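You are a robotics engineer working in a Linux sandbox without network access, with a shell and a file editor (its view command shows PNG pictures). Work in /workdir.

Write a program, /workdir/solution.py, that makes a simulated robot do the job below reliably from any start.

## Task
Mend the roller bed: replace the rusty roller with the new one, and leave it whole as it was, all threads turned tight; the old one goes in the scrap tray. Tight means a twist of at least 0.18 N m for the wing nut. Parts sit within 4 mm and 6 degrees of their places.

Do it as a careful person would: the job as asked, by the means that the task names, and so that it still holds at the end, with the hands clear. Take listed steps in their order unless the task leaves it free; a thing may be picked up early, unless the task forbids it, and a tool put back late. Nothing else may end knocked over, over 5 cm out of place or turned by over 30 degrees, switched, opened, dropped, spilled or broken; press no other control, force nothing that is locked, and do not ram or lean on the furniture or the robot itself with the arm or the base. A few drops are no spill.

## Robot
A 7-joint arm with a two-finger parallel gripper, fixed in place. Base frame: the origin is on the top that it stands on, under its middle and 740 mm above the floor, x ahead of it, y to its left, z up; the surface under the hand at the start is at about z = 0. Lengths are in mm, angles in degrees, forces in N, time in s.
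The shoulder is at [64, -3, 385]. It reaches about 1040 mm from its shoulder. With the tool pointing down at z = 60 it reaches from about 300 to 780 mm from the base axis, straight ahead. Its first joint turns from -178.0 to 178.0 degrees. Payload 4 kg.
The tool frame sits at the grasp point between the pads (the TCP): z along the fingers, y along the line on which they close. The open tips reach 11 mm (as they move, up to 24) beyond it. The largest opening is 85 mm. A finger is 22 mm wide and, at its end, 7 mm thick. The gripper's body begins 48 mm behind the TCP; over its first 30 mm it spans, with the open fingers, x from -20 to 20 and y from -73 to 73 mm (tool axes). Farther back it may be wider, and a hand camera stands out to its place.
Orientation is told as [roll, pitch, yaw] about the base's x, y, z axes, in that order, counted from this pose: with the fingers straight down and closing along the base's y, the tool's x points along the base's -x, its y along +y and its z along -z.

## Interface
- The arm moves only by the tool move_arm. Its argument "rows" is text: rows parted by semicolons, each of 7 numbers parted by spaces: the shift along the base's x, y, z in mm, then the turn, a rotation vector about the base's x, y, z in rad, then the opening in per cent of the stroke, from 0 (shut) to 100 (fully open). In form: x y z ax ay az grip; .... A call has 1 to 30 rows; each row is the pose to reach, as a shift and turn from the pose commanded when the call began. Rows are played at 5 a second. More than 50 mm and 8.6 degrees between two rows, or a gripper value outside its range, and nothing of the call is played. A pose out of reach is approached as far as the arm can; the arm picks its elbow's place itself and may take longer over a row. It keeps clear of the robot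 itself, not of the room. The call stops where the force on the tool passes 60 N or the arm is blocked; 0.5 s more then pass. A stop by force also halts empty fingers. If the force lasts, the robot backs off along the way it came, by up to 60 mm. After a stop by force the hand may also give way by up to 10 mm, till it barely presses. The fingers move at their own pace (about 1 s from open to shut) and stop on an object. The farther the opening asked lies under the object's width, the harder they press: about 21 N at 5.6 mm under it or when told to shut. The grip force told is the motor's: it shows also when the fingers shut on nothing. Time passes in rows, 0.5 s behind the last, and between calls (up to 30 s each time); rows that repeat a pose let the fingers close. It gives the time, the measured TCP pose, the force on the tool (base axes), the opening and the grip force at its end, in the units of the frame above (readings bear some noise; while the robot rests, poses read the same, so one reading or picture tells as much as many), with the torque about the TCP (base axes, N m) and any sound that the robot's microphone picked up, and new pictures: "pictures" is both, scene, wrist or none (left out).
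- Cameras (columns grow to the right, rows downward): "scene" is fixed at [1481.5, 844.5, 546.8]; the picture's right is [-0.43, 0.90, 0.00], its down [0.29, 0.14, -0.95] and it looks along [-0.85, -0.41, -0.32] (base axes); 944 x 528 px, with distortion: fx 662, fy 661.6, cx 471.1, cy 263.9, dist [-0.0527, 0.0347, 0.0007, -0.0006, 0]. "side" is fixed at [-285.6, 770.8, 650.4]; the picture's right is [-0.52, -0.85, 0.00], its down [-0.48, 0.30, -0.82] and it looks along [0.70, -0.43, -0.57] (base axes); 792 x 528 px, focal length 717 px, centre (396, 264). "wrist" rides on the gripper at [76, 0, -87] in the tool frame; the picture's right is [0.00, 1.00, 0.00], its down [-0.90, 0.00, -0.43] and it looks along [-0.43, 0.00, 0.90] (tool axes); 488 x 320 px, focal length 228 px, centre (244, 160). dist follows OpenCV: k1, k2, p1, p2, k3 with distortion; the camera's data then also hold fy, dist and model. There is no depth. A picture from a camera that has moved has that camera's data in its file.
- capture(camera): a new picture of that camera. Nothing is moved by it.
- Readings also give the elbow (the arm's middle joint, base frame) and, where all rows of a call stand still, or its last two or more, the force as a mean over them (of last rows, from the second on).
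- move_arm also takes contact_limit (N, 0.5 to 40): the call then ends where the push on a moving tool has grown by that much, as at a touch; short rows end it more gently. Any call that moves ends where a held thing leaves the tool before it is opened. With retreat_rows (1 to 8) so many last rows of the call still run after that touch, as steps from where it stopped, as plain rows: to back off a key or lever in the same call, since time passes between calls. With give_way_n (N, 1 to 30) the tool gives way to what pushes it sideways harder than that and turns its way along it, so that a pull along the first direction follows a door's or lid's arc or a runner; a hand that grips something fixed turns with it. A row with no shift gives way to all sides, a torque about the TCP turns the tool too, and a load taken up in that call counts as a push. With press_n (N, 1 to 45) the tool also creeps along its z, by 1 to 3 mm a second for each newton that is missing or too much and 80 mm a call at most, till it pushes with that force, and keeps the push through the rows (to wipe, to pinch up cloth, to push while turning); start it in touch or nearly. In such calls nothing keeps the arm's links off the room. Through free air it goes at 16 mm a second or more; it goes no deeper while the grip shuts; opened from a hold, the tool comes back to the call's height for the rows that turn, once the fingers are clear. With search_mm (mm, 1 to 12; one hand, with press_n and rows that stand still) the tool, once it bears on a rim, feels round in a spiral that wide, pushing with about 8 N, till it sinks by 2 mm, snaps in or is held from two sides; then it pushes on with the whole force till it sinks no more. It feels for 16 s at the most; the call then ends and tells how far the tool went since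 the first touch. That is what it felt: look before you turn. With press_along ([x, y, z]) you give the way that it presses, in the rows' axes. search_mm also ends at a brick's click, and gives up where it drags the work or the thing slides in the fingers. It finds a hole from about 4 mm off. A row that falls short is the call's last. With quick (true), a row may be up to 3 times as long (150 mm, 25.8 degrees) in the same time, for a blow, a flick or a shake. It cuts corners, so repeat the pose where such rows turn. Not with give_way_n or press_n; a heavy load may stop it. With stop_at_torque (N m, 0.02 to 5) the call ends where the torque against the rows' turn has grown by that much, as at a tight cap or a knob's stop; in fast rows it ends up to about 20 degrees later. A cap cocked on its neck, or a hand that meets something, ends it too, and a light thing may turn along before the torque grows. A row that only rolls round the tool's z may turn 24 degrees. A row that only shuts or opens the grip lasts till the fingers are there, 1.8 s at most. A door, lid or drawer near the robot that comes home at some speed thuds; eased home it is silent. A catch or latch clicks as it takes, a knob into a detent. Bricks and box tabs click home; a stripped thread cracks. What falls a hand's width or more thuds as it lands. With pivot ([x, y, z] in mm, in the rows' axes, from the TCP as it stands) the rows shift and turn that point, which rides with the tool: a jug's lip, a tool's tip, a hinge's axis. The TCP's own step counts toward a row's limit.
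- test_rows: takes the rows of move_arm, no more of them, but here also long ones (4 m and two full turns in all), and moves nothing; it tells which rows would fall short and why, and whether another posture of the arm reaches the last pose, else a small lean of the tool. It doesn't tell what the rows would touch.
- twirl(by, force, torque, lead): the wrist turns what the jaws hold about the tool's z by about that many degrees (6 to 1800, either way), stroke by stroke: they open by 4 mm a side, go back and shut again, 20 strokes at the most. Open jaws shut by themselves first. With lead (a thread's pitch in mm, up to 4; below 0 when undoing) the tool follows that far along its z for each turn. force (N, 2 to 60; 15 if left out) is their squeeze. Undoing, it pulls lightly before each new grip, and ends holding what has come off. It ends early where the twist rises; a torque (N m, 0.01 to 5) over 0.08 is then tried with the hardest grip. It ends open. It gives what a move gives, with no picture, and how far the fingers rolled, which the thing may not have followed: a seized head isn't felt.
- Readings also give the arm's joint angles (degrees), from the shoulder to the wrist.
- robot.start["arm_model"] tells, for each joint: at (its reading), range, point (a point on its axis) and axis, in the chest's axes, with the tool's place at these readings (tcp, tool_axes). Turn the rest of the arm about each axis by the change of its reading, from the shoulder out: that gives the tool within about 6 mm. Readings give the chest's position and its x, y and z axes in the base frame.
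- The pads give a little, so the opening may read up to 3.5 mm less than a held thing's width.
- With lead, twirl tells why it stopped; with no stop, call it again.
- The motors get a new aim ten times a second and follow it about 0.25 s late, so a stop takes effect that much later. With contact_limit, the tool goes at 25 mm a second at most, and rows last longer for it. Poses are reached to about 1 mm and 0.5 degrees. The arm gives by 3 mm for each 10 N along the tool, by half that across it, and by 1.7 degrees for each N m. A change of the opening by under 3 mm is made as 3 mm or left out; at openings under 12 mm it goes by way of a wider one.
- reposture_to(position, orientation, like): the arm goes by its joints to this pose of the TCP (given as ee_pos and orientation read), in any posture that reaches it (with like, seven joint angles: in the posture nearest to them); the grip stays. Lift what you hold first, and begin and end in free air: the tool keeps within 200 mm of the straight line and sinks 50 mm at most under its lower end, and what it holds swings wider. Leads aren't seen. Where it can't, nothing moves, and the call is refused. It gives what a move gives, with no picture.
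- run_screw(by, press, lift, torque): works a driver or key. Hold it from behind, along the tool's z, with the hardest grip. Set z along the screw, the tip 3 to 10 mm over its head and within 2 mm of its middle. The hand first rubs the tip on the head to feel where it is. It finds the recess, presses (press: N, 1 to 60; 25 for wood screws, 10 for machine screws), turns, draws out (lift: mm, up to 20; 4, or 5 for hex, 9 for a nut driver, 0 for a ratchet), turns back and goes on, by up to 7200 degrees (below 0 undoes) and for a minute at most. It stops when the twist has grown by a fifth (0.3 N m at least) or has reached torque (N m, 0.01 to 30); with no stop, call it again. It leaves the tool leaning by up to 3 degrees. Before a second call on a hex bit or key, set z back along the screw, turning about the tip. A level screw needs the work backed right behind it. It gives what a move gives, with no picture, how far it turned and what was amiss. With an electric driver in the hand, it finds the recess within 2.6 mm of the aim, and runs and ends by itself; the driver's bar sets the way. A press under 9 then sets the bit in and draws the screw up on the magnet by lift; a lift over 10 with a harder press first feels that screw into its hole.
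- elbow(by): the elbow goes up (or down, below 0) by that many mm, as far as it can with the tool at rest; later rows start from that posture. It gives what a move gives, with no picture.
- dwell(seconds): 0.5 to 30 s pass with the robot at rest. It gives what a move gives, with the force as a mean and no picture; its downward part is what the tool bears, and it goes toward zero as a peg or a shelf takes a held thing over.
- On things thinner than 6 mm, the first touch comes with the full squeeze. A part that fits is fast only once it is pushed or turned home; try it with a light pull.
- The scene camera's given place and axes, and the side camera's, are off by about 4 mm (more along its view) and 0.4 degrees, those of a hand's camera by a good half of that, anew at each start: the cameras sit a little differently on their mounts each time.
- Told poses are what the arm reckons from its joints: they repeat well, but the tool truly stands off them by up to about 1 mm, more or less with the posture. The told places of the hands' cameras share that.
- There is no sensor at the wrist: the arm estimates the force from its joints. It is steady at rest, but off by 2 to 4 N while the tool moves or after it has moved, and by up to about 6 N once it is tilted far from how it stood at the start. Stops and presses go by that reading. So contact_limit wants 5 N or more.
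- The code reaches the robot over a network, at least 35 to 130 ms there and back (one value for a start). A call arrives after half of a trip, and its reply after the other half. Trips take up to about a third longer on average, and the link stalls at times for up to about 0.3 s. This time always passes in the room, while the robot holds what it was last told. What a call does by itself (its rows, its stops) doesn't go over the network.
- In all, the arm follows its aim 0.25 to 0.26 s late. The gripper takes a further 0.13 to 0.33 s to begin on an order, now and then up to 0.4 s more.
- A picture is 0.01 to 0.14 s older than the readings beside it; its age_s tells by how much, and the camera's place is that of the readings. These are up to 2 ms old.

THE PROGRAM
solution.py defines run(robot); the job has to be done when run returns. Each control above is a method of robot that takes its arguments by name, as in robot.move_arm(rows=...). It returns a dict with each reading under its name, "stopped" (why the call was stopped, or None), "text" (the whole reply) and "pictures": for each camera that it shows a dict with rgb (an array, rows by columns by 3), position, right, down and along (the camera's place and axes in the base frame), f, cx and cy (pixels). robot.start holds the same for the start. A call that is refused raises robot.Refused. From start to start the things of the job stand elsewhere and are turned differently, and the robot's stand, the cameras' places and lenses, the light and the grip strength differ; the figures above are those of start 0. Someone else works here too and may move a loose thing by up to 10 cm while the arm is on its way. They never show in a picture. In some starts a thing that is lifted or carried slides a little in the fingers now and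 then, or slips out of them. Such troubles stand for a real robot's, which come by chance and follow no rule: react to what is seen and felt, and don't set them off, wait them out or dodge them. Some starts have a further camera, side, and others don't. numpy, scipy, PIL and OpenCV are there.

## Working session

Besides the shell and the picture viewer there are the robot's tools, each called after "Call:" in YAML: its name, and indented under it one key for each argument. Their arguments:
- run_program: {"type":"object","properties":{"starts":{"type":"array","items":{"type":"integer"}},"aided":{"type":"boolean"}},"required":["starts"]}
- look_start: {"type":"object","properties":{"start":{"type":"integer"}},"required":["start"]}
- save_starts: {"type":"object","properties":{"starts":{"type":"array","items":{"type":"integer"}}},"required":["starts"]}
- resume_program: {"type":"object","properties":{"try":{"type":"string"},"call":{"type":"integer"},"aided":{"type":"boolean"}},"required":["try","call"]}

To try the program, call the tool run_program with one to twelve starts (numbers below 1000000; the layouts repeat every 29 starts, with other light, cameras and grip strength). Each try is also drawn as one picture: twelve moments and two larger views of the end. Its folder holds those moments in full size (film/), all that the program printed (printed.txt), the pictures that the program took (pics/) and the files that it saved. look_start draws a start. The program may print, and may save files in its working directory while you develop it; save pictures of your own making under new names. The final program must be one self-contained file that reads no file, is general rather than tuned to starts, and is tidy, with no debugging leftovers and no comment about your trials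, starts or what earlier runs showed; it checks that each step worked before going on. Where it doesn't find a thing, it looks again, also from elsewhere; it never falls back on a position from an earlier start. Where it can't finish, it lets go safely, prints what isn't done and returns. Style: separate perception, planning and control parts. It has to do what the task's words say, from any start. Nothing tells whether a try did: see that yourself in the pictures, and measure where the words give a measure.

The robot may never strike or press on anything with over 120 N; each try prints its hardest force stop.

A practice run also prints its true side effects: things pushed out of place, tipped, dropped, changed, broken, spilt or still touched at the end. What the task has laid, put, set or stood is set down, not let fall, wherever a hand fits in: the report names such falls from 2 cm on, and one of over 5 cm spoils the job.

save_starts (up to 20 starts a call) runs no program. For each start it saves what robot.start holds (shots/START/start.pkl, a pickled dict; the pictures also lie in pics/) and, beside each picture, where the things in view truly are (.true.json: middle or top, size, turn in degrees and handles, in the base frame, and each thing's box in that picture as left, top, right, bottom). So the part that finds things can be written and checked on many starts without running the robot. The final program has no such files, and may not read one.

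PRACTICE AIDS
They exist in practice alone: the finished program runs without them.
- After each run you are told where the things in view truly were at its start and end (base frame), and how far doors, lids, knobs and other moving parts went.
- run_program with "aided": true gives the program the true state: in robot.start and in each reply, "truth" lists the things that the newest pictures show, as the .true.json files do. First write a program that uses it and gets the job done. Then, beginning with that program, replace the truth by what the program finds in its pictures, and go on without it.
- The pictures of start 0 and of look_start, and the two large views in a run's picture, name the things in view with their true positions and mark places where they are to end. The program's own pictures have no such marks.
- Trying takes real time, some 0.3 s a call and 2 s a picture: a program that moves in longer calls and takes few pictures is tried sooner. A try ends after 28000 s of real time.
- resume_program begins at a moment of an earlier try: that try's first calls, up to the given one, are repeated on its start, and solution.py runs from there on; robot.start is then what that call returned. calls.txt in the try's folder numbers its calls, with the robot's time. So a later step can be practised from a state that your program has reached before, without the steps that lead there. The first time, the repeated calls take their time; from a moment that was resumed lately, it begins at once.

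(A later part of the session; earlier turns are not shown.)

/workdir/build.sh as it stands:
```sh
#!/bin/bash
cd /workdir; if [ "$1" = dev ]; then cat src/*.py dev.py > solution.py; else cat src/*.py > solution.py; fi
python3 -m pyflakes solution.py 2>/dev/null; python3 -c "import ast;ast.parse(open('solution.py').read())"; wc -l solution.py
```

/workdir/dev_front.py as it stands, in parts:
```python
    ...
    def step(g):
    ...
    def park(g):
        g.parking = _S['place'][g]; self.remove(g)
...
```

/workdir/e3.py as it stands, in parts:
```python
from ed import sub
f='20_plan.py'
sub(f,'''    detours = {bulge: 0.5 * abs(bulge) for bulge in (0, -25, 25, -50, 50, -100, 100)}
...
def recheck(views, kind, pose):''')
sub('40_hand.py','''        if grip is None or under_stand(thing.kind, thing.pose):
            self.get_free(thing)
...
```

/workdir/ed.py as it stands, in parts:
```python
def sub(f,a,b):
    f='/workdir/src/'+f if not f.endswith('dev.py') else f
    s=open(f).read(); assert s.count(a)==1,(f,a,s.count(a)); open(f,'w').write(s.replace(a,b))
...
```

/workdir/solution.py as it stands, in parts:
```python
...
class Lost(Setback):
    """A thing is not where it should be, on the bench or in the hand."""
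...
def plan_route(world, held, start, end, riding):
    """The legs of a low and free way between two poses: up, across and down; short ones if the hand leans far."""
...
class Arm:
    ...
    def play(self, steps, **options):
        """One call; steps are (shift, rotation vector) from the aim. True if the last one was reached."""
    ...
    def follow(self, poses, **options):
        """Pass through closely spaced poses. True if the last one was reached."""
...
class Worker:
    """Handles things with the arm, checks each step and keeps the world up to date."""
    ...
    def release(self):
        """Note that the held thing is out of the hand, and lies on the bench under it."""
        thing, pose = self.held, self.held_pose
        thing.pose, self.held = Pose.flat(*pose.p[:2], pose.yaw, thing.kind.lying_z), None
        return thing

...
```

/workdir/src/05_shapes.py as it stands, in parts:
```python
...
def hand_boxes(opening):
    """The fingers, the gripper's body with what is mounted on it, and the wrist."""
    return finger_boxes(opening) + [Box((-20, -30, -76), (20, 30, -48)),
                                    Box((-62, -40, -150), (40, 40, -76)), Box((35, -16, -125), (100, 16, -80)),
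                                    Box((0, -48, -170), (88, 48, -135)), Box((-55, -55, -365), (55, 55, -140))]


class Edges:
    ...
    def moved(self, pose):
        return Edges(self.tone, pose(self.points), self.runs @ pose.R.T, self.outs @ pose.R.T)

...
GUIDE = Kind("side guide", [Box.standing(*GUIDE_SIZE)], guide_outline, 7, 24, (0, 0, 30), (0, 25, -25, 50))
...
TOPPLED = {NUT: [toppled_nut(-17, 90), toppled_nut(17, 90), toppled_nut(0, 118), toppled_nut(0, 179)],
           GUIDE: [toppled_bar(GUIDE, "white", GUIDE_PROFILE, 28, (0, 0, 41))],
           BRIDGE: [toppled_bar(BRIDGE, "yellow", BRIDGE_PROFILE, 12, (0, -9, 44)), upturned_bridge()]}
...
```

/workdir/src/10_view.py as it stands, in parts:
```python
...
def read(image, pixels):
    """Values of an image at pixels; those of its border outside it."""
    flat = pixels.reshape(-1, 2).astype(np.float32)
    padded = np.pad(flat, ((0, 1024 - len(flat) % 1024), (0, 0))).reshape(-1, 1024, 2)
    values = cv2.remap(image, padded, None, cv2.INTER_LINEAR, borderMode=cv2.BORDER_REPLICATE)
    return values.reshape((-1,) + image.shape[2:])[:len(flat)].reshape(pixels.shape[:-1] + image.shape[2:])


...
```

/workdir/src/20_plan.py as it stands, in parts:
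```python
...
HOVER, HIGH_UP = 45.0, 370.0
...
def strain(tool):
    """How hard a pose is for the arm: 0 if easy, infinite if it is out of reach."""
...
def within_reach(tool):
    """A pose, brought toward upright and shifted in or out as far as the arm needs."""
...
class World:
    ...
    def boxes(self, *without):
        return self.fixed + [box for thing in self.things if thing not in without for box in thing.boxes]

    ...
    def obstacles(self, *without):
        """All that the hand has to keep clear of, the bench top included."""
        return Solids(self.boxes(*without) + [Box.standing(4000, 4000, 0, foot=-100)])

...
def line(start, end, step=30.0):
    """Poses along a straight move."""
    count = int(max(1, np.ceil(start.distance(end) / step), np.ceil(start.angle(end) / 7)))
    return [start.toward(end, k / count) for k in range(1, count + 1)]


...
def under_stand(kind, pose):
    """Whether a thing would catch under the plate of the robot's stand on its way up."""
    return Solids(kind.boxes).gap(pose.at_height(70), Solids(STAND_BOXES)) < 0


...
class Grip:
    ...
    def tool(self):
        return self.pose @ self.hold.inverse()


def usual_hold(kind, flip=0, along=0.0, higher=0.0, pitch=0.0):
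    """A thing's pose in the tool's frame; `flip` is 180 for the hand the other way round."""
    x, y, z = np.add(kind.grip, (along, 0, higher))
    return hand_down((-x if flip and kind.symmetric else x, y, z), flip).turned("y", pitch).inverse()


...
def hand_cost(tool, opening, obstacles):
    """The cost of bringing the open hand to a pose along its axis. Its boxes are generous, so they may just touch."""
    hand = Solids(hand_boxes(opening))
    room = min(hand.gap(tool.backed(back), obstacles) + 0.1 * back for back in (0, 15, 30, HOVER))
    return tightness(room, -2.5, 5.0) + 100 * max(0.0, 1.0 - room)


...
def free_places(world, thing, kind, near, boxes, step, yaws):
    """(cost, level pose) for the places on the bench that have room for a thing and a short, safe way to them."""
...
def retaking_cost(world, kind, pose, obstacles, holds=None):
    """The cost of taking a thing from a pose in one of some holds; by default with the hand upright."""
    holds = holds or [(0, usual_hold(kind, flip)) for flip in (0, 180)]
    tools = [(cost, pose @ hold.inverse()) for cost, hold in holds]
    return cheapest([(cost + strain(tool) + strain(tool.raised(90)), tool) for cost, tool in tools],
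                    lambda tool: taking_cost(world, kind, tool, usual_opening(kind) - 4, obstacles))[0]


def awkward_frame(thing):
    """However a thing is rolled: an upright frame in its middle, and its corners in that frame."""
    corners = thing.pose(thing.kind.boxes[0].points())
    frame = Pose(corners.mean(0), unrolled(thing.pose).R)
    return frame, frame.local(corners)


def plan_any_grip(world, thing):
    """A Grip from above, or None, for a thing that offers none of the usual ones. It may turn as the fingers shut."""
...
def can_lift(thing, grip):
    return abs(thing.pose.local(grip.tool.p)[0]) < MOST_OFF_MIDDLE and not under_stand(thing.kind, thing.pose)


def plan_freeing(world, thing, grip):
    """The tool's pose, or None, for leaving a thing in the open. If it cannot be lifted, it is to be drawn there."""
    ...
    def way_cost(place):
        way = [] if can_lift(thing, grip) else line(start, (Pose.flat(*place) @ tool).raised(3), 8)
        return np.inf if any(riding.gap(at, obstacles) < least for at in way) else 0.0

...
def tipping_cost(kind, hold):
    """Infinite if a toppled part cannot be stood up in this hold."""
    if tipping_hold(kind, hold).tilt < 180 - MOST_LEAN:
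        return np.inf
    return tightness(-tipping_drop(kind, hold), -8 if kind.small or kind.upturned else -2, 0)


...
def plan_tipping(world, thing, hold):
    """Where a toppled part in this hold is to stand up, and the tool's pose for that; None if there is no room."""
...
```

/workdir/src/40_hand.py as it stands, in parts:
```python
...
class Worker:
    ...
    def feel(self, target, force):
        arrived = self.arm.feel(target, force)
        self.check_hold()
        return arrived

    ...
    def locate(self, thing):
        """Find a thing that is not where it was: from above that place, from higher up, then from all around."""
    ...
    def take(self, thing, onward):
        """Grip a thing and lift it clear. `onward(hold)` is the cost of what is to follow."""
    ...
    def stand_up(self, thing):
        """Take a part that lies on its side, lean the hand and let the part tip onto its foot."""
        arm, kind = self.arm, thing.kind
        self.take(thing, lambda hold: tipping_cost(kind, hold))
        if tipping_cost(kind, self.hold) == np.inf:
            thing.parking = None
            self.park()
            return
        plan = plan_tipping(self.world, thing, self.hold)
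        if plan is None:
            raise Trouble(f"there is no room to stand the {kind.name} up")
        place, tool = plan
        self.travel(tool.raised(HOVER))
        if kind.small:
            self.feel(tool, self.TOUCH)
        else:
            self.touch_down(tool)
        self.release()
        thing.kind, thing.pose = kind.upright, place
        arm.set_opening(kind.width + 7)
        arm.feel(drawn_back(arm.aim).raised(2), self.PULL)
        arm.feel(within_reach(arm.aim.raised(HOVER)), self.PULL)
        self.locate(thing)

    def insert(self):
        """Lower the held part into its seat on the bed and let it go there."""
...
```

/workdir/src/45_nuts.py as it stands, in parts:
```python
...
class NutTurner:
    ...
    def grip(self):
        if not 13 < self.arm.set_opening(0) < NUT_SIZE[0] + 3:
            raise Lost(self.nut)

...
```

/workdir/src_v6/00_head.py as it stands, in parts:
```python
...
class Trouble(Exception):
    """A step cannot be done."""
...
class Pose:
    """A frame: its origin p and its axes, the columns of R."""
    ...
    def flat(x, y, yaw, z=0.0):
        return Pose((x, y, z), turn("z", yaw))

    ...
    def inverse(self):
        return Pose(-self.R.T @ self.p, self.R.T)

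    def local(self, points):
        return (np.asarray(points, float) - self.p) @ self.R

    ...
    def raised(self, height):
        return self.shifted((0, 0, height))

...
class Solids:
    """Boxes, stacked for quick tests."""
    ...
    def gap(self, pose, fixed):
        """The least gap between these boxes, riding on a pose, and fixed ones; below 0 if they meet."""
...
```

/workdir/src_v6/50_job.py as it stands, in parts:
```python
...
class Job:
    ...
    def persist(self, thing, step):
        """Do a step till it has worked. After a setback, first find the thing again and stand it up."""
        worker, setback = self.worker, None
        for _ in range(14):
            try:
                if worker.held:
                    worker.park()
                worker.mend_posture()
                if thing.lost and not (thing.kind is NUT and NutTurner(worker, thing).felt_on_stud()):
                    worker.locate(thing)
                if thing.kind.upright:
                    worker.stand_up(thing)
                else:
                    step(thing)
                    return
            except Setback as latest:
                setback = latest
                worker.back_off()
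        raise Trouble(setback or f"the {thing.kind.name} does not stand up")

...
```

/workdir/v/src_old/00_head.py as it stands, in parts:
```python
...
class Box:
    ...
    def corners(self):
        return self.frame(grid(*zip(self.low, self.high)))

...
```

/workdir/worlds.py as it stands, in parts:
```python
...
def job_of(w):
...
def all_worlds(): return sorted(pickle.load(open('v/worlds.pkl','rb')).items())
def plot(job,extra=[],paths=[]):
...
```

```bash
cd /workdir && python3 worlds.py >/dev/null; sed -n 1,22p runs/058_start198/log.txt | cut -c1-200; cat src/00_head.py | sed -n 1,191p | grep -n "def \|class " ; sed -n '/^class Kind/,/^def on_stud/p' src/05_shapes.py | head -150
```

```text
> survey  #0
  = [550.2  18.5   0.6][0.  0.  0.2] mount [-0.9  0.3  4.3  0.1  0.1 -0.2]
    wing nut [550.5 -76.5 112.6][0.  0.  0.2] -> [ 550.2 -125.5    0. ][  0.    0.  -89.8]
    wing nut [550.  113.5 112.6][0.  0.  0.2] -> [486.2 170.5   0. ][  0.    0.  -89.8]
    side guide [550.5 -76.5  54.6][0.  0.  0.2] -> [750.2  10.5   0. ][  0.    0.  -89.8]
    side guide [550.  113.5  54.6][0.  0.  0.2] -> [230.2 226.5   0. ][  0.    0.  -29.8]
    bridge [550.2  18.5  82.6][ 0.   0.  90.2] -> [222.2 -37.5   0. ][  0.    0.  120.2]
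    rusty roller [582.2  18.6  47.6][ 0.   0.  90.2] -> None
    leaflet [603.2 206.5   0.1][ 0.   0.  -2.3] -> None
    scrap tray [932.1  15.8   0.2][ 0.  0. 83.] -> None
    new roller [375.5 -13.1  18.7][ 0.   1.  79.5] -> None
    roller rest [316.3  37.8  -0.1][ 0.   0.  89.3] -> None
> remove wing nut #23
  > undo  #23
    > reach  #23
      grip #30 [ 0.3  1.3 26.4] w16.8
      = None
    grip #35 [-1.  -0.  25.7] w16.8
    grip #40 [-0.8 -0.  27. ] w16.8
    grip #45 [-0.9  0.4 27.4] w16.8
    grip #50 [-1.1  0.6 28.2] w16.8
    grip #55 [-0.9  0.1 28.8] w16.8
20:class Trouble(Exception):
24:class Setback(Trouble):
28:class Blocked(Setback):
32:class Lost(Setback):
35:    def __init__(self, thing):
44:def turn(axis, degrees):
49:def wrap(degrees, period=360.0):
53:def unit(vector):
57:def grid(xs, ys, zs):
62:def disc(centre, radius, step):
69:def with_yaws(centres, yaws):
74:def placed(poses, points):
81:class Pose:
84:    def __init__(self, p=(0, 0, 0), R=None):
89:    def flat(x, y, yaw, z=0.0):
93:    def yaw(self):
97:    def tilt(self):
100:    def __call__(self, points):
103:    def __matmul__(self, other):
106:    def inverse(self):
109:    def local(self, points):
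112:    def shifted(self, shift):
115:    def raised(self, height):
118:    def at_height(self, z):
121:    def backed(self, distance):
125:    def turned(self, axis, degrees):
129:    def swung(self, point, spin):
133:    def nudged(self, change):
137:    def toward(self, other, share):
141:    def distance(self, other):
144:    def angle(self, other):
147:    def near(self, other, distance, angle):
151:class Box:
154:    def __init__(self, low, high, frame=Pose()):
158:    def standing(length, width, top, x=0.0, y=0.0, foot=0.0):
161:    def points(self, count=2):
166:def moved(boxes, pose):
170:class Solids:
173:    def __init__(self, boxes):
178:    def hold(self, points):
183:    def gap(self, pose, fixed):
class Kind:
    """What things of one sort share. A part that lies on its side is a sort of its own."""
    name: str
    boxes: list
    outline: object
    grain: float                # the step of a search for it
    width: float = 0.0          # between the pads
    grip: tuple = (0, 0, 0)     # the TCP's usual place in its frame
    shifts: tuple = (0,)        # how far from there it may be taken, along its x
    round: bool = False
    symmetric: bool = True      # the same when turned half round
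    upright: object = None      # if it lies on its side: the Kind that it is when it stands,
    standing: Pose = None       # and the frame of that Kind in its own

    @property
    def lying_z(self):
        """The height of its frame over what it lies on."""
        return ROLLER_RADIUS if self.round else 0.0

    @property
    def reach(self):
        """How far it spreads from its frame."""
        return max(np.linalg.norm(box.points()[:, :2], axis=1).max() for box in self.boxes)

    @property
    def core(self):
        """Points well inside its main body."""
        box = self.boxes[0]
        margin = np.minimum(6, (box.high - box.low) / 2)
        return Box(box.low + margin, box.high - margin, box.frame).points(15)

    @property
    def small(self):
        return self.reach < 40

    @property
    def upturned(self):
        return bool(self.upright) and self.standing.tilt > 150


def toppled_bar(kind, tone, profile, width, grip):
    """A bar that lies on its side. It is taken by the upper rims of its top and its underside."""
    _, thickness, height = kind.boxes[0].high - kind.boxes[0].low
    standing = Pose((0, height / 2, thickness / 2), turn("x", 90))
    border = [edges.moved(standing) for edges in side_outline(tone, profile, thickness / 2, 4)]
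    arch = border[2].only(np.abs(border[2].points[:, 1]) < height / 2 - 1)

    def outline(eye):
        return [edges.facing_away(eye) for edges in border] + [arch]

    return Kind(kind.name, moved(kind.boxes, standing), outline, kind.grain, width, grip, (0, 15, -15, 30),
                symmetric=not len(arch.points), upright=kind, standing=standing)


def upturned_bridge():
    """The bridge with its feet up. It is taken by its plate."""
    (foot_x, foot_height), sides = BRIDGE_PROFILE[1], rectangle("yellow", *BRIDGE_SIZE)[0]
    plate = sides.only(np.abs(sides.points[:, 0]) < foot_x - 4).moved(Pose((0, 0, -foot_height)))
    feet = sides.only(np.abs(sides.points[:, 0]) > foot_x + 2)

    def outline(eye):
        return [edges.facing_away(eye) for edges in (plate, feet)] + bridge_outline(eye)[1:]

    return Kind(BRIDGE.name, BRIDGE.boxes, outline, BRIDGE.grain, BRIDGE.width, (0, 0, 26), (0, 15, -15, 30),
                upright=BRIDGE, standing=Pose((0, 0, BRIDGE_SIZE[2]), turn("x", 179.9)))


def toppled_nut(roll, tilt):
    """A nut that rests on its hub and one wing, or on both wings. It is taken by the wing tips, over its frame."""
    axes = turn("z", 90) @ turn("y", roll) @ turn("x", tilt)
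    hull = np.concatenate([circle("steel", (0, 0, z), 8).points for z in (0, HUB_TOP)]
                          + [grid([-x, x], [-WING_HALF, WING_HALF], [z]) for x, z in NUT_PROFILE]) @ axes.T
    standing = Pose((-WING_TIP_Z * axes[0, 2], 0, -hull[:, 2].min()), axes)
    border = side_outline("steel", NUT_PROFILE, WING_HALF, 1.5)
    wings = [edges.only(np.abs(edges.points[:, 0]) > FOOT_RADIUS) for edges in border]
    foot_line = border[2].only(border[2].points[:, 2] == 0)

    def outline(eye):
        groups = upturned_nut_outline(eye)
        if tilt < 150:
            groups = wings + (groups[:2] if unit(standing.local(eye))[2] < -0.3 else [foot_line])
        return [edges.moved(standing) for edges in groups]

    return Kind(NUT.name, [Box(hull.min(0) + standing.p, hull.max(0) + standing.p)], outline,
                NUT.grain, 39.4, (0, 0, 23), symmetric=False, upright=NUT, standing=standing)


NUT = Kind("wing nut", [Box.standing(*NUT_SIZE)], nut_outline, 2.2, 16.7, (0, 0, 26))
GUIDE = Kind("side guide", [Box.standing(*GUIDE_SIZE)], guide_outline, 7, 24, (0, 0, 30), (0, 25, -25, 50))
BRIDGE = Kind("bridge", [Box.standing(*BRIDGE_SIZE)], bridge_outline, 9, 32, (16, 0, 32), (0, 20, -32, -52))
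NEW_ROLLER, RUSTY_ROLLER = (
    Kind(name, ROLLER_BOXES, functools.partial(roller_outline, tone), 11, 38, (4, 0, 10), (0, 12, 24, 36, 48), True)
    for name, tone in (("new roller", "steel"), ("rusty roller", "rust")))
TRAY = Kind("scrap tray", TRAY_BOXES, tray_outline, 20)
REST = Kind("roller rest", REST_BOXES, rest_outline, 8)
LEAFLET = Kind("leaflet", LEAFLET_BOXES, leaflet_outline, 20, symmetric=False)
TOPPLED = {NUT: [toppled_nut(-17, 90), toppled_nut(17, 90), toppled_nut(0, 118), toppled_nut(0, 179)],
           GUIDE: [toppled_bar(GUIDE, "white", GUIDE_PROFILE, 28, (0, 0, 41))],
           BRIDGE: [toppled_bar(BRIDGE, "yellow", BRIDGE_PROFILE, 12, (0, -9, 44)), upturned_bridge()]}


@dataclass(eq=False)
class Thing:
    """One thing of the job: where it is, where it belongs on the bed and where it is to wait."""
    kind: Kind
    pose: Pose
    seat: Pose = None
    parking: Pose = None
    lost: bool = False
    missed_at: Pose = None      # the pose in which a close look has failed to show it
    tried: tuple = ()           # the tool's poses in which the fingers have failed to take it

    @property
    def boxes(self):
        return moved(self.kind.boxes, self.pose)

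    @property
    def seated(self):
        return self.pose is self.seat
```

```bash
cd /workdir && cat > t58.py <<'EOF'
from worlds import *
W=dict(all_worlds())
job=job_of(W[198]); w=job.world
E=lambda p,r:Pose(np.array(p,float),Rotation.from_euler('xyz',r,degrees=True).as_matrix())
job.nuts[0].pose=job.nuts[0].parking=E((550.2,-125.5,0),(0,0,-89.8)); job.nuts[1].pose=job.nuts[1].parking=E((486.2,170.5,0),(0,0,-89.8))
job.bridge.pose=job.bridge.parking=E((222.2,-37.5,0),(0,0,120.2))
g=job.guides[0]; g.parking=E((230.2,226.5,0),(0,0,-29.8)); job.guides[1].parking=E((750.2,10.5,0),(0,0,-89.8))
g.kind=TOPPLED[GUIDE][0]; g.pose=E((435.6,201.2,6.2),(-9.2,-2.1,-6))
t=time.time(); grip=plan_any_grip(w,g); print('grip',grip and (g.pose.local(grip.tool.p),grip.opening,grip.tool.tilt),time.time()-t)
if grip:
    t=time.time(); end=plan_freeing(w,g,grip); print('end',end and end.p,time.time()-t, can_lift(g,grip))
    ex=moved(hand_boxes(grip.opening),grip.tool)+(moved(g.kind.boxes,end@grip.hold) if end else [])
else: ex=[]
cv2.imwrite('v/a0.png',cv2.resize(plot(job,ex),None,fx=2,fy=2))
EOF
python3 t58.py
```

```text
grip (array([-82.,  -2.,  24.]), np.float64(51.476963926647734), 177.89999999999893) 0.28075575828552246
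end None 16.289741039276123 False
```

```bash
cd /workdir && cat >> t58.py <<'EOF'
kind, obstacles, (frame, corners) = g.kind, w.obstacles(g), awkward_frame(g)
tool = (frame.inverse() @ grip.tool).raised(-corners[:, 2].min() - kind.lying_z)
riding, start = Solids(hand_boxes(grip.opening) + moved(kind.boxes, grip.hold)), grip.tool.raised(3)
least = min(riding.gap(start, obstacles), 2) - 0.5
print('least',least, 'hand',Solids(hand_boxes(grip.opening)).gap(start,obstacles),'body',Solids(moved(kind.boxes, grip.hold)).gap(start,obstacles))
holds = [(abs(along), usual_hold(kind, flip, along)) for flip in (0, 180) for along in kind.shifts]
places = sorted(free_places(w, g, kind, frame, w.boxes(g) + w.blocked, 8, np.arange(-90,91,10)))
print(len(places))
n=0
for c,p in places:
    if p[0]>380: continue
    pose=Pose.flat(*p)
    a=strain(pose@tool); b=under_stand(kind,pose); h=hand_cost(pose @ tool, grip.opening, obstacles); r=retaking_cost(w, kind, pose, obstacles, holds)
    way=line(start,(pose@tool).raised(3),8); m=min(riding.gap(at,obstacles) for at in way)
    print('%.0f'%c,np.array(p),'strain %.0f'%a,b,'hand %.0f retake %.0f way %.1f'%(h,r,m)); n+=1
    if n>25: break
EOF
python3 t58.py
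```

```text
grip (array([-82.,  -2.,  24.]), np.float64(51.476963926647734), 177.89999999999893) 0.258803129196167
end None 16.10725998878479 False
least -10.274663895357284 hand 9.561975608376926 body -9.774663895357284
6867
472 [278. 274. -56.   0.] strain 10 False hand 0 retake 0 way -17.4
473 [246. 258. -36.   0.] strain 2 False hand 0 retake 0 way -14.1
474 [270. 274. -56.   0.] strain 10 False hand 0 retake 0 way -16.4
475 [254. 258. -46.   0.] strain 6 False hand 0 retake 0 way -15.5
478 [238. 234. -36.   0.] strain 5 False hand 0 retake 3 way -15.1
479 [230. 226. -26.   0.] strain inf False hand inf retake 10 way -13.6
479 [254. 266. -46.   0.] strain 7 False hand 0 retake 0 way -15.5
479 [246. 258. -46.   0.] strain 7 False hand 0 retake 0 way -15.2
480 [230. 234. -26.   0.] strain 9 False hand inf retake 7 way -13.1
480 [238. 242. -36.   0.] strain 4 False hand 0 retake 0 way -14.6
480 [262. 274. -46.   0.] strain 6 False hand 0 retake 0 way -16.5
481 [270. 234.  74.   0.] strain inf False hand 0 retake 0 way -72.7
482 [230. 242. -26.   0.] strain 7 False hand 5 retake 3 way -12.5
482 [294. 282. -66.   0.] strain 13 False hand 0 retake 0 way -20.6
483 [238. 250. -36.   0.] strain 3 False hand 0 retake 0 way -14.5
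483 [262. 234.  74.   0.] strain inf False hand 0 retake 0 way -75.9
483 [246. 266. -46.   0.] strain 7 False hand 0 retake 0 way -14.6
484 [262. 226.  74.   0.] strain inf False hand 0 retake 0 way -72.1
484 [286. 282. -66.   0.] strain 14 False hand 0 retake 0 way -19.4
484 [254. 274. -46.   0.] strain 7 False hand 0 retake 0 way -15.7
485 [262. 274. -56.   0.] strain 11 False hand 0 retake 0 way -16.1
485 [222. 234. -26.   0.] strain inf False hand inf retake 10 way -12.9
486 [230. 234. -36.   0.] strain 7 False hand 0 retake 7 way -14.8
486 [262. 242.  74.   0.] strain inf False hand 0 retake 0 way -73.8
486 [238. 258. -36.   0.] strain 3 False hand 0 retake 0 way -13.9
487 [222. 242. -26.   0.] strain 8 False hand 95 retake 7 way -12.3
```

View /workdir/v/a0.png

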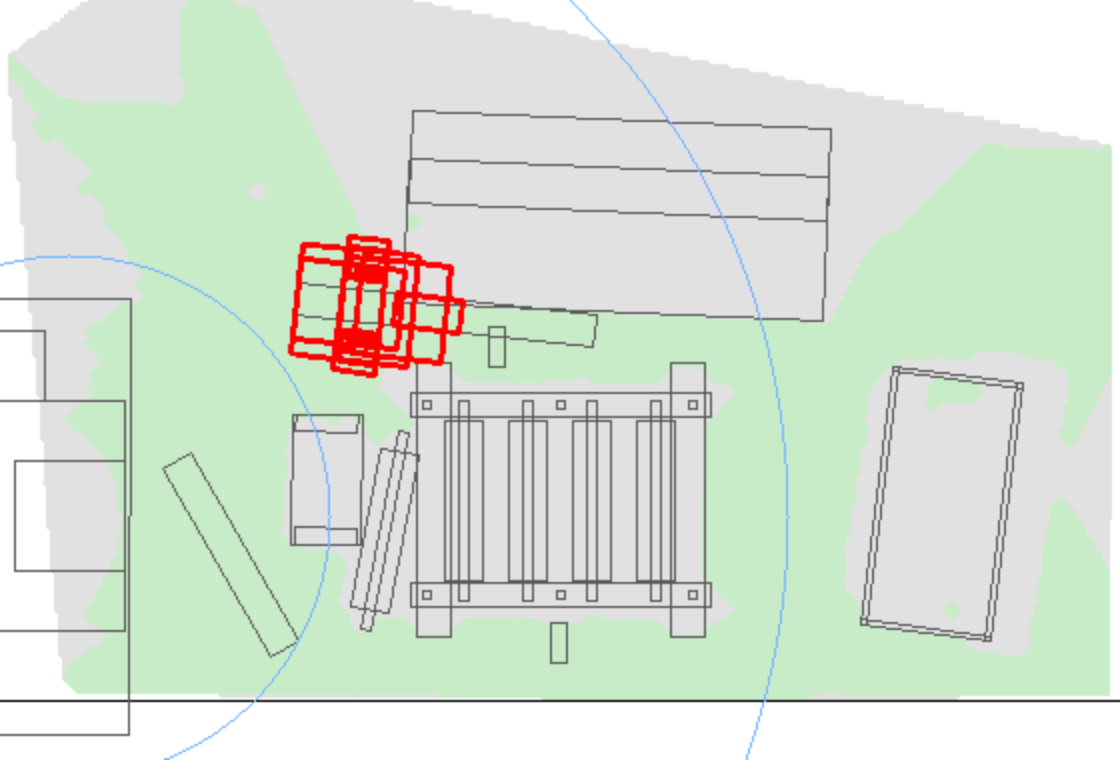

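```bash
cd /workdir && cat > e4.py <<'EOF'
from ed import *
sub('20_plan.py','''    least = min(riding.gap(start, obstacles), 2) - 0.5
''','''    under = [other for other in world.things if other.kind.small and riding.gap(start, Solids(other.boxes)) < 2]
    beside = world.obstacles(thing, *under)     # it may slide off a nut that it has fallen on
    least = min(riding.gap(start, beside), 2) - 0.5
''')
sub('20_plan.py','''        return np.inf if any(riding.gap(at, obstacles) < least for at in way) else 0.0''',
'''        return np.inf if any(riding.gap(at, beside) < least for at in way) else 0.0''')
sub('40_hand.py','''        """Take a part that lies on its side, lean the hand and let the part tip onto its foot."""
        arm, kind = self.arm, thing.kind
        self.take(thing, lambda hold: tipping_cost(kind, hold))
        if tipping_cost(kind, self.hold) == np.inf:
            thing.parking = None
            self.park()
            return
        plan = plan_tipping(self.world, thing, self.hold)
        if plan is None:
            raise Trouble(f"there is no room to stand the {kind.name} up")
        place, tool = plan
''','''        """Take a part that lies on its side, lean the hand and let the part tip onto its foot.

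        If the hold or the room does not allow that, the part is laid down in the open. False if it is the room.
        """
        arm, kind = self.arm, thing.kind
        self.take(thing, lambda hold: tipping_cost(kind, hold))
        well_held = tipping_cost(kind, self.hold) < np.inf
        plan = well_held and plan_tipping(self.world, thing, self.hold)
        if not plan:
            thing.parking = None
            self.park()
            return not well_held
        place, tool = plan
''')
sub('40_hand.py','''        arm.feel(within_reach(arm.aim.raised(HOVER)), self.PULL)
        self.locate(thing)
''','''        arm.feel(within_reach(arm.aim.raised(HOVER)), self.PULL)
        self.locate(thing)
        return True
''')
sub('50_job.py','''                if thing.kind.upright:
                    worker.stand_up(thing)
                else:
                    step(thing)
                    return
''','''                if not thing.kind.upright:
                    step(thing)
                    return
                if not worker.stand_up(thing) and step == self.remove:
                    return      # it can wait on its side till it is needed, when there is more room
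''')
EOF
PYTHONPATH=. python3 e4.py && python3 - <<'EOF'
src=open('/workdir/t58.py').read().split("kind, obstacles, (frame")[0]
import os; os.chdir('/workdir'); import sys; sys.path.insert(0,'/workdir')
exec(src)
EOF
cat dev_front.py
```

```text
grip (array([-82.,  -2.,  24.]), np.float64(51.476963926647734), 177.89999999999893) 0.27819013595581055
end [208. 241.  26.] 2.9613401889801025 False

# ---- drops of the front guide on two sorts of route (development) ----
_R = np.random.default_rng(); _F = open('front.txt', 'w')
def _trial(job, k):
    def step(g):
        w, arm = job.worker, job.arm
        if not g.seated: return
        place = _S['place'][g]
        w.take(g, job.setting_cost(g, place))
        end = (plan_setting(job.world, g, w.hold, place)[1] @ w.hold.inverse()).raised(HOVER)
        front = job.guides[1]
        frame = job.world.bed if job.world.bed.local(front.seat.p)[1] < 0 else job.world.bed.turned('z', 180)
        legs = plan_route(job.world, g, arm.aim, end, w.riding())
        if len(legs) > 2: arm.follow(legs[0])
        poses = legs[-2]; poses = poses + poses[-1:] * 2
        n = int(_R.integers(0, min(len(poses) - 3, 8)))
        if n: arm.follow(poses[:n])
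        arm.opening = arm.width + 14
        arm.follow(poses[n:n + 3]); at = frame.local(arm.pose.p); arm.play([arm.STILL] * 3); w.release()
        arm.rise_to(300); arm.look(); arm.fixed_views()
        T = [t for t in arm.robot.capture(camera='scene')['truth'] + arm.reading['truth'] if t['name'] == 'side guide']
        other = [o for o in job.guides if o is not g][0]
        T = [t for t in T if np.linalg.norm(np.array(t['centre']) - other.pose.p) > 25]
        print('F' if g is front else 'B', n, len(poses) - 2, at.round(), T and (frame.local(T[0]['centre']).round(), round(wrap(T[0]['yaw'] - frame.yaw, 180)), T[0]['tilt']), file=_F, flush=True)
        g.lost = True
    return step
_steps = Job.steps
def _steps2(self):
    s = _steps(self); out = s[:3]; _S['place'] = {g: g.parking for g in self.guides}
    def park(g):
        g.parking = _S['place'][g]; self.remove(g)
    for g, count in zip(self.guides, TRIALS):
        for k in range(count): out += [('t', g, _trial(self, k)), ('f', g, self.fit)]
        out += [('p', g, park)]
    return out
Job.steps = _steps2
```

```bash
cd /workdir && cat > dev_back.py <<'EOF'

# ---- one drop of the first guide early on its way (development) ----
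_travel2 = Worker.travel; _B = dict(done=False)
def _travel3(self, target):
    arm = self.arm
    if self.held and self.held.kind is GUIDE and not _B['done']:
        _B['done'] = True
        legs = plan_route(self.world, self.held, arm.aim, target, self.riding())
        if len(legs) > 2: arm.follow(legs[0])
        poses = legs[-2]; poses = poses + poses[-1:] * 2; n = min(ROW, len(poses) - 3)
        if n: arm.follow(poses[:n])
        arm.opening = arm.width + 14
        arm.follow(poses[n:n + 3]); arm.play([arm.STILL] * 3)
        raise Lost(self.release())
    return _travel2(self, target)
Worker.travel = _travel3
EOF
./build.sh dev; echo "ROW=4" >> solution.py; cat dev_back.py >> solution.py; python3 -c "import solution"
```

```text
2492 solution.py
```

Call:
run_program:
  starts: [187,198,199,200,201,202,203,204]
  aided: true

```text
start 187: the program ran to its end; ended at 1304 s after 692 calls; force stops 0; side effects: none; picture: runs/059_start187/film.png
truly, at the start (base frame, mm): roller middle [229.0, -342.0, 47.0], turned -45.0 degrees; roller middle [274.0, -387.0, 47.0], turned -45.0 degrees; new roller middle [147.0, -232.0, 27.0], turned -45.0 degrees; roller middle [365.0, -478.0, 47.0], turned -45.0 degrees; side guide middle [230.0, -477.0, 68.0], turned -45.0 degrees; side guide middle [364.0, -343.0, 68.0], turned -45.0 degrees; gauge bridge middle [297.0, -410.0, 97.0], turned -45.0 degrees; wing nut middle [230.0, -477.0, 123.0], turned -45.0 degrees; wing nut middle [364.0, -343.0, 123.0], turned -45.0 degrees; rusty roller middle [320.0, -433.0, 47.0], turned -45.0 degrees; bed scrap top [565.0, -712.0, 4.0], turned -13.0 degrees; leaflet middle [488.0, -144.0, 133.0], turned -30.0 degrees
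truly, at the end (base frame, mm): roller middle [230.0, -343.0, 47.0], turned -45.0 degrees; roller middle [274.0, -387.0, 47.0], turned -45.0 degrees; new roller middle [321.0, -433.0, 47.0], turned 135.0 degrees; roller middle [365.0, -479.0, 47.0], turned -45.0 degrees; side guide middle [231.0, -478.0, 68.0], turned -45.0 degrees; side guide middle [365.0, -344.0, 68.0], turned 135.0 degrees; gauge bridge middle [298.0, -410.0, 97.0], turned -45.0 degrees; wing nut middle [230.0, -477.0, 123.0], turned 161.0 degrees; wing nut middle [364.0, -343.0, 123.0], turned 9.0 degrees; rusty roller middle [555.0, -709.0, 23.0], turned 166.0 degrees; bed scrap top [565.0, -712.0, 4.0], turned -13.0 degrees; leaflet middle [488.0, -144.0, 133.0], turned -30.0 degrees
The roller bed is mended.
back #216; locate side guide #217; stand_up side guide #226; back #234; locate side guide #236; stand_up side guide #245; get_free side guide #245; DROP side guide i #254 z104; back #254; locate side guide #256; stand_up side guide #265; back #325; locate rusty roller #326; stand_up side guide #358; locate side guide #381; back #461; locate wing nut #462; stand_up wing nut #471; locate wing nut #498; back #513; locate wing nut #514; back #690 calls 693 t 1304.1

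start 198: the program ran to its end; ended at 1369 s after 709 calls; force stops 0; side effects: none; picture: runs/059_start198/film.png
truly, at the start (base frame, mm): roller middle [454.0, 20.0, 47.0], turned 0.0 degrees; roller middle [518.0, 20.0, 47.0], turned 0.0 degrees; new roller middle [375.0, -11.0, 19.0], turned -11.0 degrees; roller middle [646.0, 20.0, 47.0], turned 0.0 degrees; side guide middle [550.0, -75.0, 68.0], turned 0.0 degrees; side guide middle [550.0, 115.0, 68.0], turned 0.0 degrees; gauge bridge middle [550.0, 20.0, 97.0], turned 0.0 degrees; wing nut middle [550.0, -75.0, 123.0], turned 0.0 degrees; wing nut middle [550.0, 115.0, 123.0], turned 0.0 degrees; rusty roller middle [582.0, 20.0, 47.0], turned 0.0 degrees; bed scrap top [932.0, 18.0, 4.0], turned -7.0 degrees; leaflet middle [607.0, 304.0, 133.0], turned -3.0 degrees
truly, at the end (base frame, mm): roller middle [453.0, 20.0, 47.0], turned 0.0 degrees; roller middle [518.0, 20.0, 47.0], turned 0.0 degrees; new roller middle [583.0, 19.0, 47.0], turned 0.0 degrees; roller middle [646.0, 20.0, 47.0], turned 0.0 degrees; side guide middle [551.0, -76.0, 68.0], turned 0.0 degrees; side guide middle [551.0, 115.0, 68.0], turned 0.0 degrees; gauge bridge middle [550.0, 20.0, 97.0], turned 0.0 degrees; wing nut middle [550.0, -75.0, 123.0], turned 10.0 degrees; wing nut middle [550.0, 115.0, 123.0], turned -117.0 degrees; rusty roller middle [969.0, 13.0, 23.0], turned -7.0 degrees; bed scrap top [932.0, 18.0, 4.0], turned -7.0 degrees; leaflet middle [607.0, 304.0, 133.0], turned -3.0 degrees
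The roller bed is mended.
DROP bridge is no #208 z166; back #208; locate bridge #210; back #250; locate side guide #251; back #317; locate rusty roller #318; back #356; locate side guide #357; back #446; locate bridge #447; back #492; back #610; locate wing nut #611; back #707 calls 710 t 1369.3

start 199: the program ran to its end; ended at 1141 s after 620 calls; force stops 0; side effects: none; picture: runs/059_start199/film.png
truly, at the start (base frame, mm): roller middle [596.0, 330.0, 47.0], turned 180.0 degrees; roller middle [532.0, 330.0, 47.0], turned 180.0 degrees; new roller middle [733.0, 310.0, 27.0], turned 180.0 degrees; roller middle [404.0, 330.0, 47.0], turned 180.0 degrees; side guide middle [500.0, 425.0, 68.0], turned -180.0 degrees; side guide middle [500.0, 235.0, 68.0], turned -180.0 degrees; gauge bridge middle [500.0, 330.0, 97.0], turned -180.0 degrees; wing nut middle [500.0, 425.0, 123.0], turned -180.0 degrees; wing nut middle [500.0, 235.0, 123.0], turned -180.0 degrees; rusty roller middle [468.0, 330.0, 47.0], turned 180.0 degrees; bed scrap top [148.0, 305.0, 4.0], turned 149.0 degrees; scrap tray middle [148.0, 305.0, 20.0], turned 149.0 degrees
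truly, at the end (base frame, mm): roller middle [596.0, 330.0, 47.0], turned 180.0 degrees; roller middle [532.0, 330.0, 47.0], turned 180.0 degrees; new roller middle [468.0, 331.0, 47.0], turned 180.0 degrees; roller middle [404.0, 330.0, 47.0], turned 180.0 degrees; side guide middle [500.0, 425.0, 68.0], turned 180.0 degrees; side guide middle [501.0, 235.0, 68.0], turned 180.0 degrees; gauge bridge middle [499.0, 331.0, 97.0], turned -180.0 degrees; wing nut middle [500.0, 425.0, 123.0], turned -93.0 degrees; wing nut middle [500.0, 235.0, 123.0], turned -103.0 degrees; rusty roller middle [132.0, 315.0, 23.0], turned 149.0 degrees; bed scrap top [148.0, 305.0, 4.0], turned 149.0 degrees; scrap tray middle [148.0, 305.0, 20.0], turned 149.0 degrees
The roller bed is mended.
back #224; locate side guide #225; back #358; locate bridge #359; back #396; locate wing nut #397; stand_up wing nut #406; locate wing nut #433; back #618 calls 621 t 1141.3

start 200: the program ran to its end; ended at 646 s after 279 calls; force stops 0; side effects: none; picture: runs/059_start200/film.png
truly, at the start (base frame, mm): roller middle [342.0, 229.0, 47.0], turned 45.0 degrees; roller middle [387.0, 274.0, 47.0], turned 45.0 degrees; new roller middle [276.0, 418.0, 19.0], turned 158.0 degrees; roller middle [478.0, 365.0, 47.0], turned 45.0 degrees; side guide middle [477.0, 230.0, 68.0], turned 45.0 degrees; side guide middle [343.0, 364.0, 68.0], turned 45.0 degrees; gauge bridge middle [410.0, 297.0, 97.0], turned 45.0 degrees; wing nut middle [477.0, 230.0, 123.0], turned 45.0 degrees; wing nut middle [343.0, 364.0, 123.0], turned 45.0 degrees; rusty roller middle [433.0, 320.0, 47.0], turned 45.0 degrees; bed scrap top [652.0, 588.0, 4.0], turned 18.0 degrees
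truly, at the end (base frame, mm): roller middle [342.0, 229.0, 47.0], turned 45.0 degrees; roller middle [388.0, 275.0, 47.0], turned 45.0 degrees; new roller middle [249.0, 429.0, 19.0], turned 158.0 degrees; roller middle [478.0, 365.0, 47.0], turned 45.0 degrees; side guide middle [477.0, 230.0, 68.0], turned 45.0 degrees; side guide middle [330.0, 460.0, 14.0], turned 59.0 degrees; gauge bridge middle [145.0, 337.0, 15.0], turned -37.0 degrees; wing nut middle [466.0, 145.0, 11.0], turned -69.0 degrees; wing nut middle [484.0, 519.0, 7.0], turned -156.0 degrees; rusty roller middle [433.0, 320.0, 47.0], turned 45.0 degrees; bed scrap top [652.0, 588.0, 4.0], turned 18.0 degrees; leaflet middle [98.0, 507.0, 133.0], turned 50.0 degrees; scrap tray middle [652.0, 588.0, 20.0], turned 18.0 degrees
Stopped: the side guide is nowhere to be seen. Not done: take off a side guide; take off a side guide; lay the rusty roller in the scrap tray; fit the new roller; put back a side guide; put back a side guide; put back the bridge; turn a wing nut on and tight; turn a wing nut on and tight.
back #224; locate side guide #225; back #278 calls 280 t 646.2

start 201: the program ran to its end; ended at 954 s after 531 calls; force stops 0; side effects: none; picture: runs/059_start201/film.png
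truly, at the start (base frame, mm): roller middle [307.0, 335.0, 47.0], turned 45.0 degrees; roller middle [352.0, 380.0, 47.0], turned 45.0 degrees; new roller middle [257.0, 274.0, 19.0], turned -132.0 degrees; roller middle [443.0, 471.0, 47.0], turned 45.0 degrees; side guide middle [442.0, 336.0, 68.0], turned 45.0 degrees; side guide middle [308.0, 470.0, 68.0], turned 45.0 degrees; gauge bridge middle [375.0, 403.0, 97.0], turned 45.0 degrees; wing nut middle [442.0, 336.0, 123.0], turned 45.0 degrees; wing nut middle [307.0, 470.0, 123.0], turned 45.0 degrees; rusty roller middle [397.0, 426.0, 47.0], turned 45.0 degrees; bed scrap top [542.0, 659.0, 4.0], turned 14.0 degrees
truly, at the end (base frame, mm): roller middle [307.0, 335.0, 47.0], turned 45.0 degrees; roller middle [352.0, 380.0, 47.0], turned 45.0 degrees; new roller middle [398.0, 426.0, 47.0], turned -135.0 degrees; roller middle [443.0, 471.0, 47.0], turned 45.0 degrees; side guide middle [442.0, 337.0, 68.0], turned 45.0 degrees; side guide middle [308.0, 471.0, 68.0], turned 45.0 degrees; gauge bridge middle [375.0, 404.0, 97.0], turned 45.0 degrees; wing nut middle [442.0, 336.0, 123.0], turned -84.0 degrees; wing nut middle [308.0, 470.0, 123.0], turned 118.0 degrees; rusty roller middle [544.0, 660.0, 23.0], turned 14.0 degrees; bed scrap top [542.0, 659.0, 4.0], turned 14.0 degrees; leaflet middle [103.0, 565.0, 133.0], turned 54.0 degrees; scrap tray middle [542.0, 659.0, 20.0], turned 14.0 degrees
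The roller bed is mended.
back #226; locate side guide #227; back #529 calls 532 t 953.9

start 202: the program ran to its end; ended at 1126 s after 629 calls; force stops 0; side effects: none; picture: runs/059_start202/film.png
truly, at the start (base frame, mm): roller middle [546.0, 380.0, 47.0], turned 180.0 degrees; roller middle [482.0, 380.0, 47.0], turned 180.0 degrees; new roller middle [683.0, 360.0, 27.0], turned 180.0 degrees; roller middle [354.0, 380.0, 47.0], turned 180.0 degrees; side guide middle [450.0, 475.0, 68.0], turned -180.0 degrees; side guide middle [450.0, 285.0, 68.0], turned -180.0 degrees; gauge bridge middle [450.0, 380.0, 97.0], turned -180.0 degrees; wing nut middle [450.0, 475.0, 123.0], turned -180.0 degrees; wing nut middle [450.0, 285.0, 123.0], turned -180.0 degrees; rusty roller middle [418.0, 380.0, 47.0], turned 180.0 degrees; bed scrap top [167.0, 325.0, 4.0], turned 170.0 degrees; leaflet middle [551.0, 94.0, 133.0], turned 173.0 degrees
truly, at the end (base frame, mm): roller middle [546.0, 380.0, 47.0], turned 180.0 degrees; roller middle [483.0, 380.0, 47.0], turned -180.0 degrees; new roller middle [417.0, 381.0, 47.0], turned 180.0 degrees; roller middle [354.0, 380.0, 47.0], turned 180.0 degrees; side guide middle [451.0, 475.0, 68.0], turned -180.0 degrees; side guide middle [450.0, 285.0, 68.0], turned -180.0 degrees; gauge bridge middle [450.0, 381.0, 97.0], turned 180.0 degrees; wing nut middle [450.0, 475.0, 123.0], turned -85.0 degrees; wing nut middle [450.0, 285.0, 123.0], turned -98.0 degrees; rusty roller middle [168.0, 325.0, 23.0], turned 170.0 degrees; bed scrap top [167.0, 325.0, 4.0], turned 170.0 degrees; scrap tray middle [167.0, 325.0, 20.0], turned 170.0 degrees; leaflet middle [551.0, 94.0, 133.0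], turned 173.0 degrees
The roller bed is mended.
back #222; locate side guide #223; stand_up side guide #232; locate side guide #262; back #369; locate side guide #370; back #403; locate side guide #404; back #627 calls 630 t 1125.7

start 203: the program ran to its end; ended at 938 s after 531 calls; force stops 0; side effects: none; picture: runs/059_start203/film.png
truly, at the start (base frame, mm): roller middle [546.0, 380.0, 47.0], turned 180.0 degrees; roller middle [482.0, 380.0, 47.0], turned 180.0 degrees; new roller middle [683.0, 360.0, 27.0], turned 180.0 degrees; roller middle [354.0, 380.0, 47.0], turned 180.0 degrees; side guide middle [450.0, 475.0, 68.0], turned -180.0 degrees; side guide middle [450.0, 285.0, 68.0], turned -180.0 degrees; gauge bridge middle [450.0, 380.0, 97.0], turned -180.0 degrees; wing nut middle [450.0, 475.0, 123.0], turned -180.0 degrees; wing nut middle [450.0, 285.0, 123.0], turned -180.0 degrees; rusty roller middle [418.0, 380.0, 47.0], turned 180.0 degrees; bed scrap top [128.0, 301.0, 4.0], turned -178.0 degrees; scrap tray middle [128.0, 301.0, 20.0], turned -178.0 degrees
truly, at the end (base frame, mm): roller middle [546.0, 380.0, 47.0], turned 180.0 degrees; roller middle [482.0, 380.0, 47.0], turned 180.0 degrees; new roller middle [417.0, 381.0, 47.0], turned -180.0 degrees; roller middle [354.0, 380.0, 47.0], turned 180.0 degrees; side guide middle [450.0, 475.0, 68.0], turned -180.0 degrees; side guide middle [450.0, 285.0, 68.0], turned -180.0 degrees; gauge bridge middle [449.0, 380.0, 97.0], turned 180.0 degrees; wing nut middle [450.0, 475.0, 123.0], turned -82.0 degrees; wing nut middle [450.0, 285.0, 123.0], turned -95.0 degrees; rusty roller middle [124.0, 309.0, 23.0], turned -178.0 degrees; bed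 scrap top [128.0, 301.0, 4.0], turned -178.0 degrees; scrap tray middle [128.0, 301.0, 20.0], turned -178.0 degrees
The roller bed is mended.
back #222; locate side guide #223; back #529 calls 532 t 938.3

start 204: the program ran to its end; ended at 1178 s after 653 calls; force stops 0; side effects: none; picture: runs/059_start204/film.png
truly, at the start (base frame, mm): roller middle [271.0, 371.0, 47.0], turned 45.0 degrees; roller middle [317.0, 416.0, 47.0], turned 45.0 degrees; new roller middle [161.0, 288.0, 27.0], turned 45.0 degrees; roller middle [407.0, 506.0, 47.0], turned 45.0 degrees; side guide middle [407.0, 371.0, 68.0], turned 45.0 degrees; side guide middle [272.0, 506.0, 68.0], turned 45.0 degrees; gauge bridge middle [339.0, 438.0, 97.0], turned 45.0 degrees; wing nut middle [407.0, 371.0, 123.0], turned 45.0 degrees; wing nut middle [272.0, 506.0, 123.0], turned 45.0 degrees; rusty roller middle [362.0, 461.0, 47.0], turned 45.0 degrees; bed scrap top [469.0, 721.0, 4.0], turned 20.0 degrees; leaflet middle [27.0, 558.0, 133.0], turned 41.0 degrees
truly, at the end (base frame, mm): roller middle [271.0, 370.0, 47.0], turned 45.0 degrees; roller middle [316.0, 415.0, 47.0], turned 45.0 degrees; new roller middle [363.0, 460.0, 47.0], turned 45.0 degrees; roller middle [408.0, 507.0, 47.0], turned 45.0 degrees; side guide middle [406.0, 372.0, 68.0], turned 45.0 degrees; side guide middle [272.0, 506.0, 68.0], turned 45.0 degrees; gauge bridge middle [340.0, 439.0, 97.0], turned 45.0 degrees; wing nut middle [407.0, 371.0, 123.0], turned -109.0 degrees; wing nut middle [272.0, 506.0, 123.0], turned -37.0 degrees; rusty roller middle [453.0, 715.0, 23.0], turned 20.0 degrees; bed scrap top [469.0, 721.0, 4.0], turned 20.0 degrees; leaflet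 middle [27.0, 558.0, 133.0], turned 41.0 degrees; scrap tray middle [469.0, 721.0, 20.0], turned 20.0 degrees
The roller bed is mended.
back #219; locate side guide #220; stand_up side guide #230; back #298; locate rusty roller #299; DROP new roller i #321 z155; back #321; locate new roller #323; stand_up side guide #353; locate side guide #375; DROP wing nut is  #467 z167; back #467; locate wing nut #469; back #651 calls 654 t 1177.5
```

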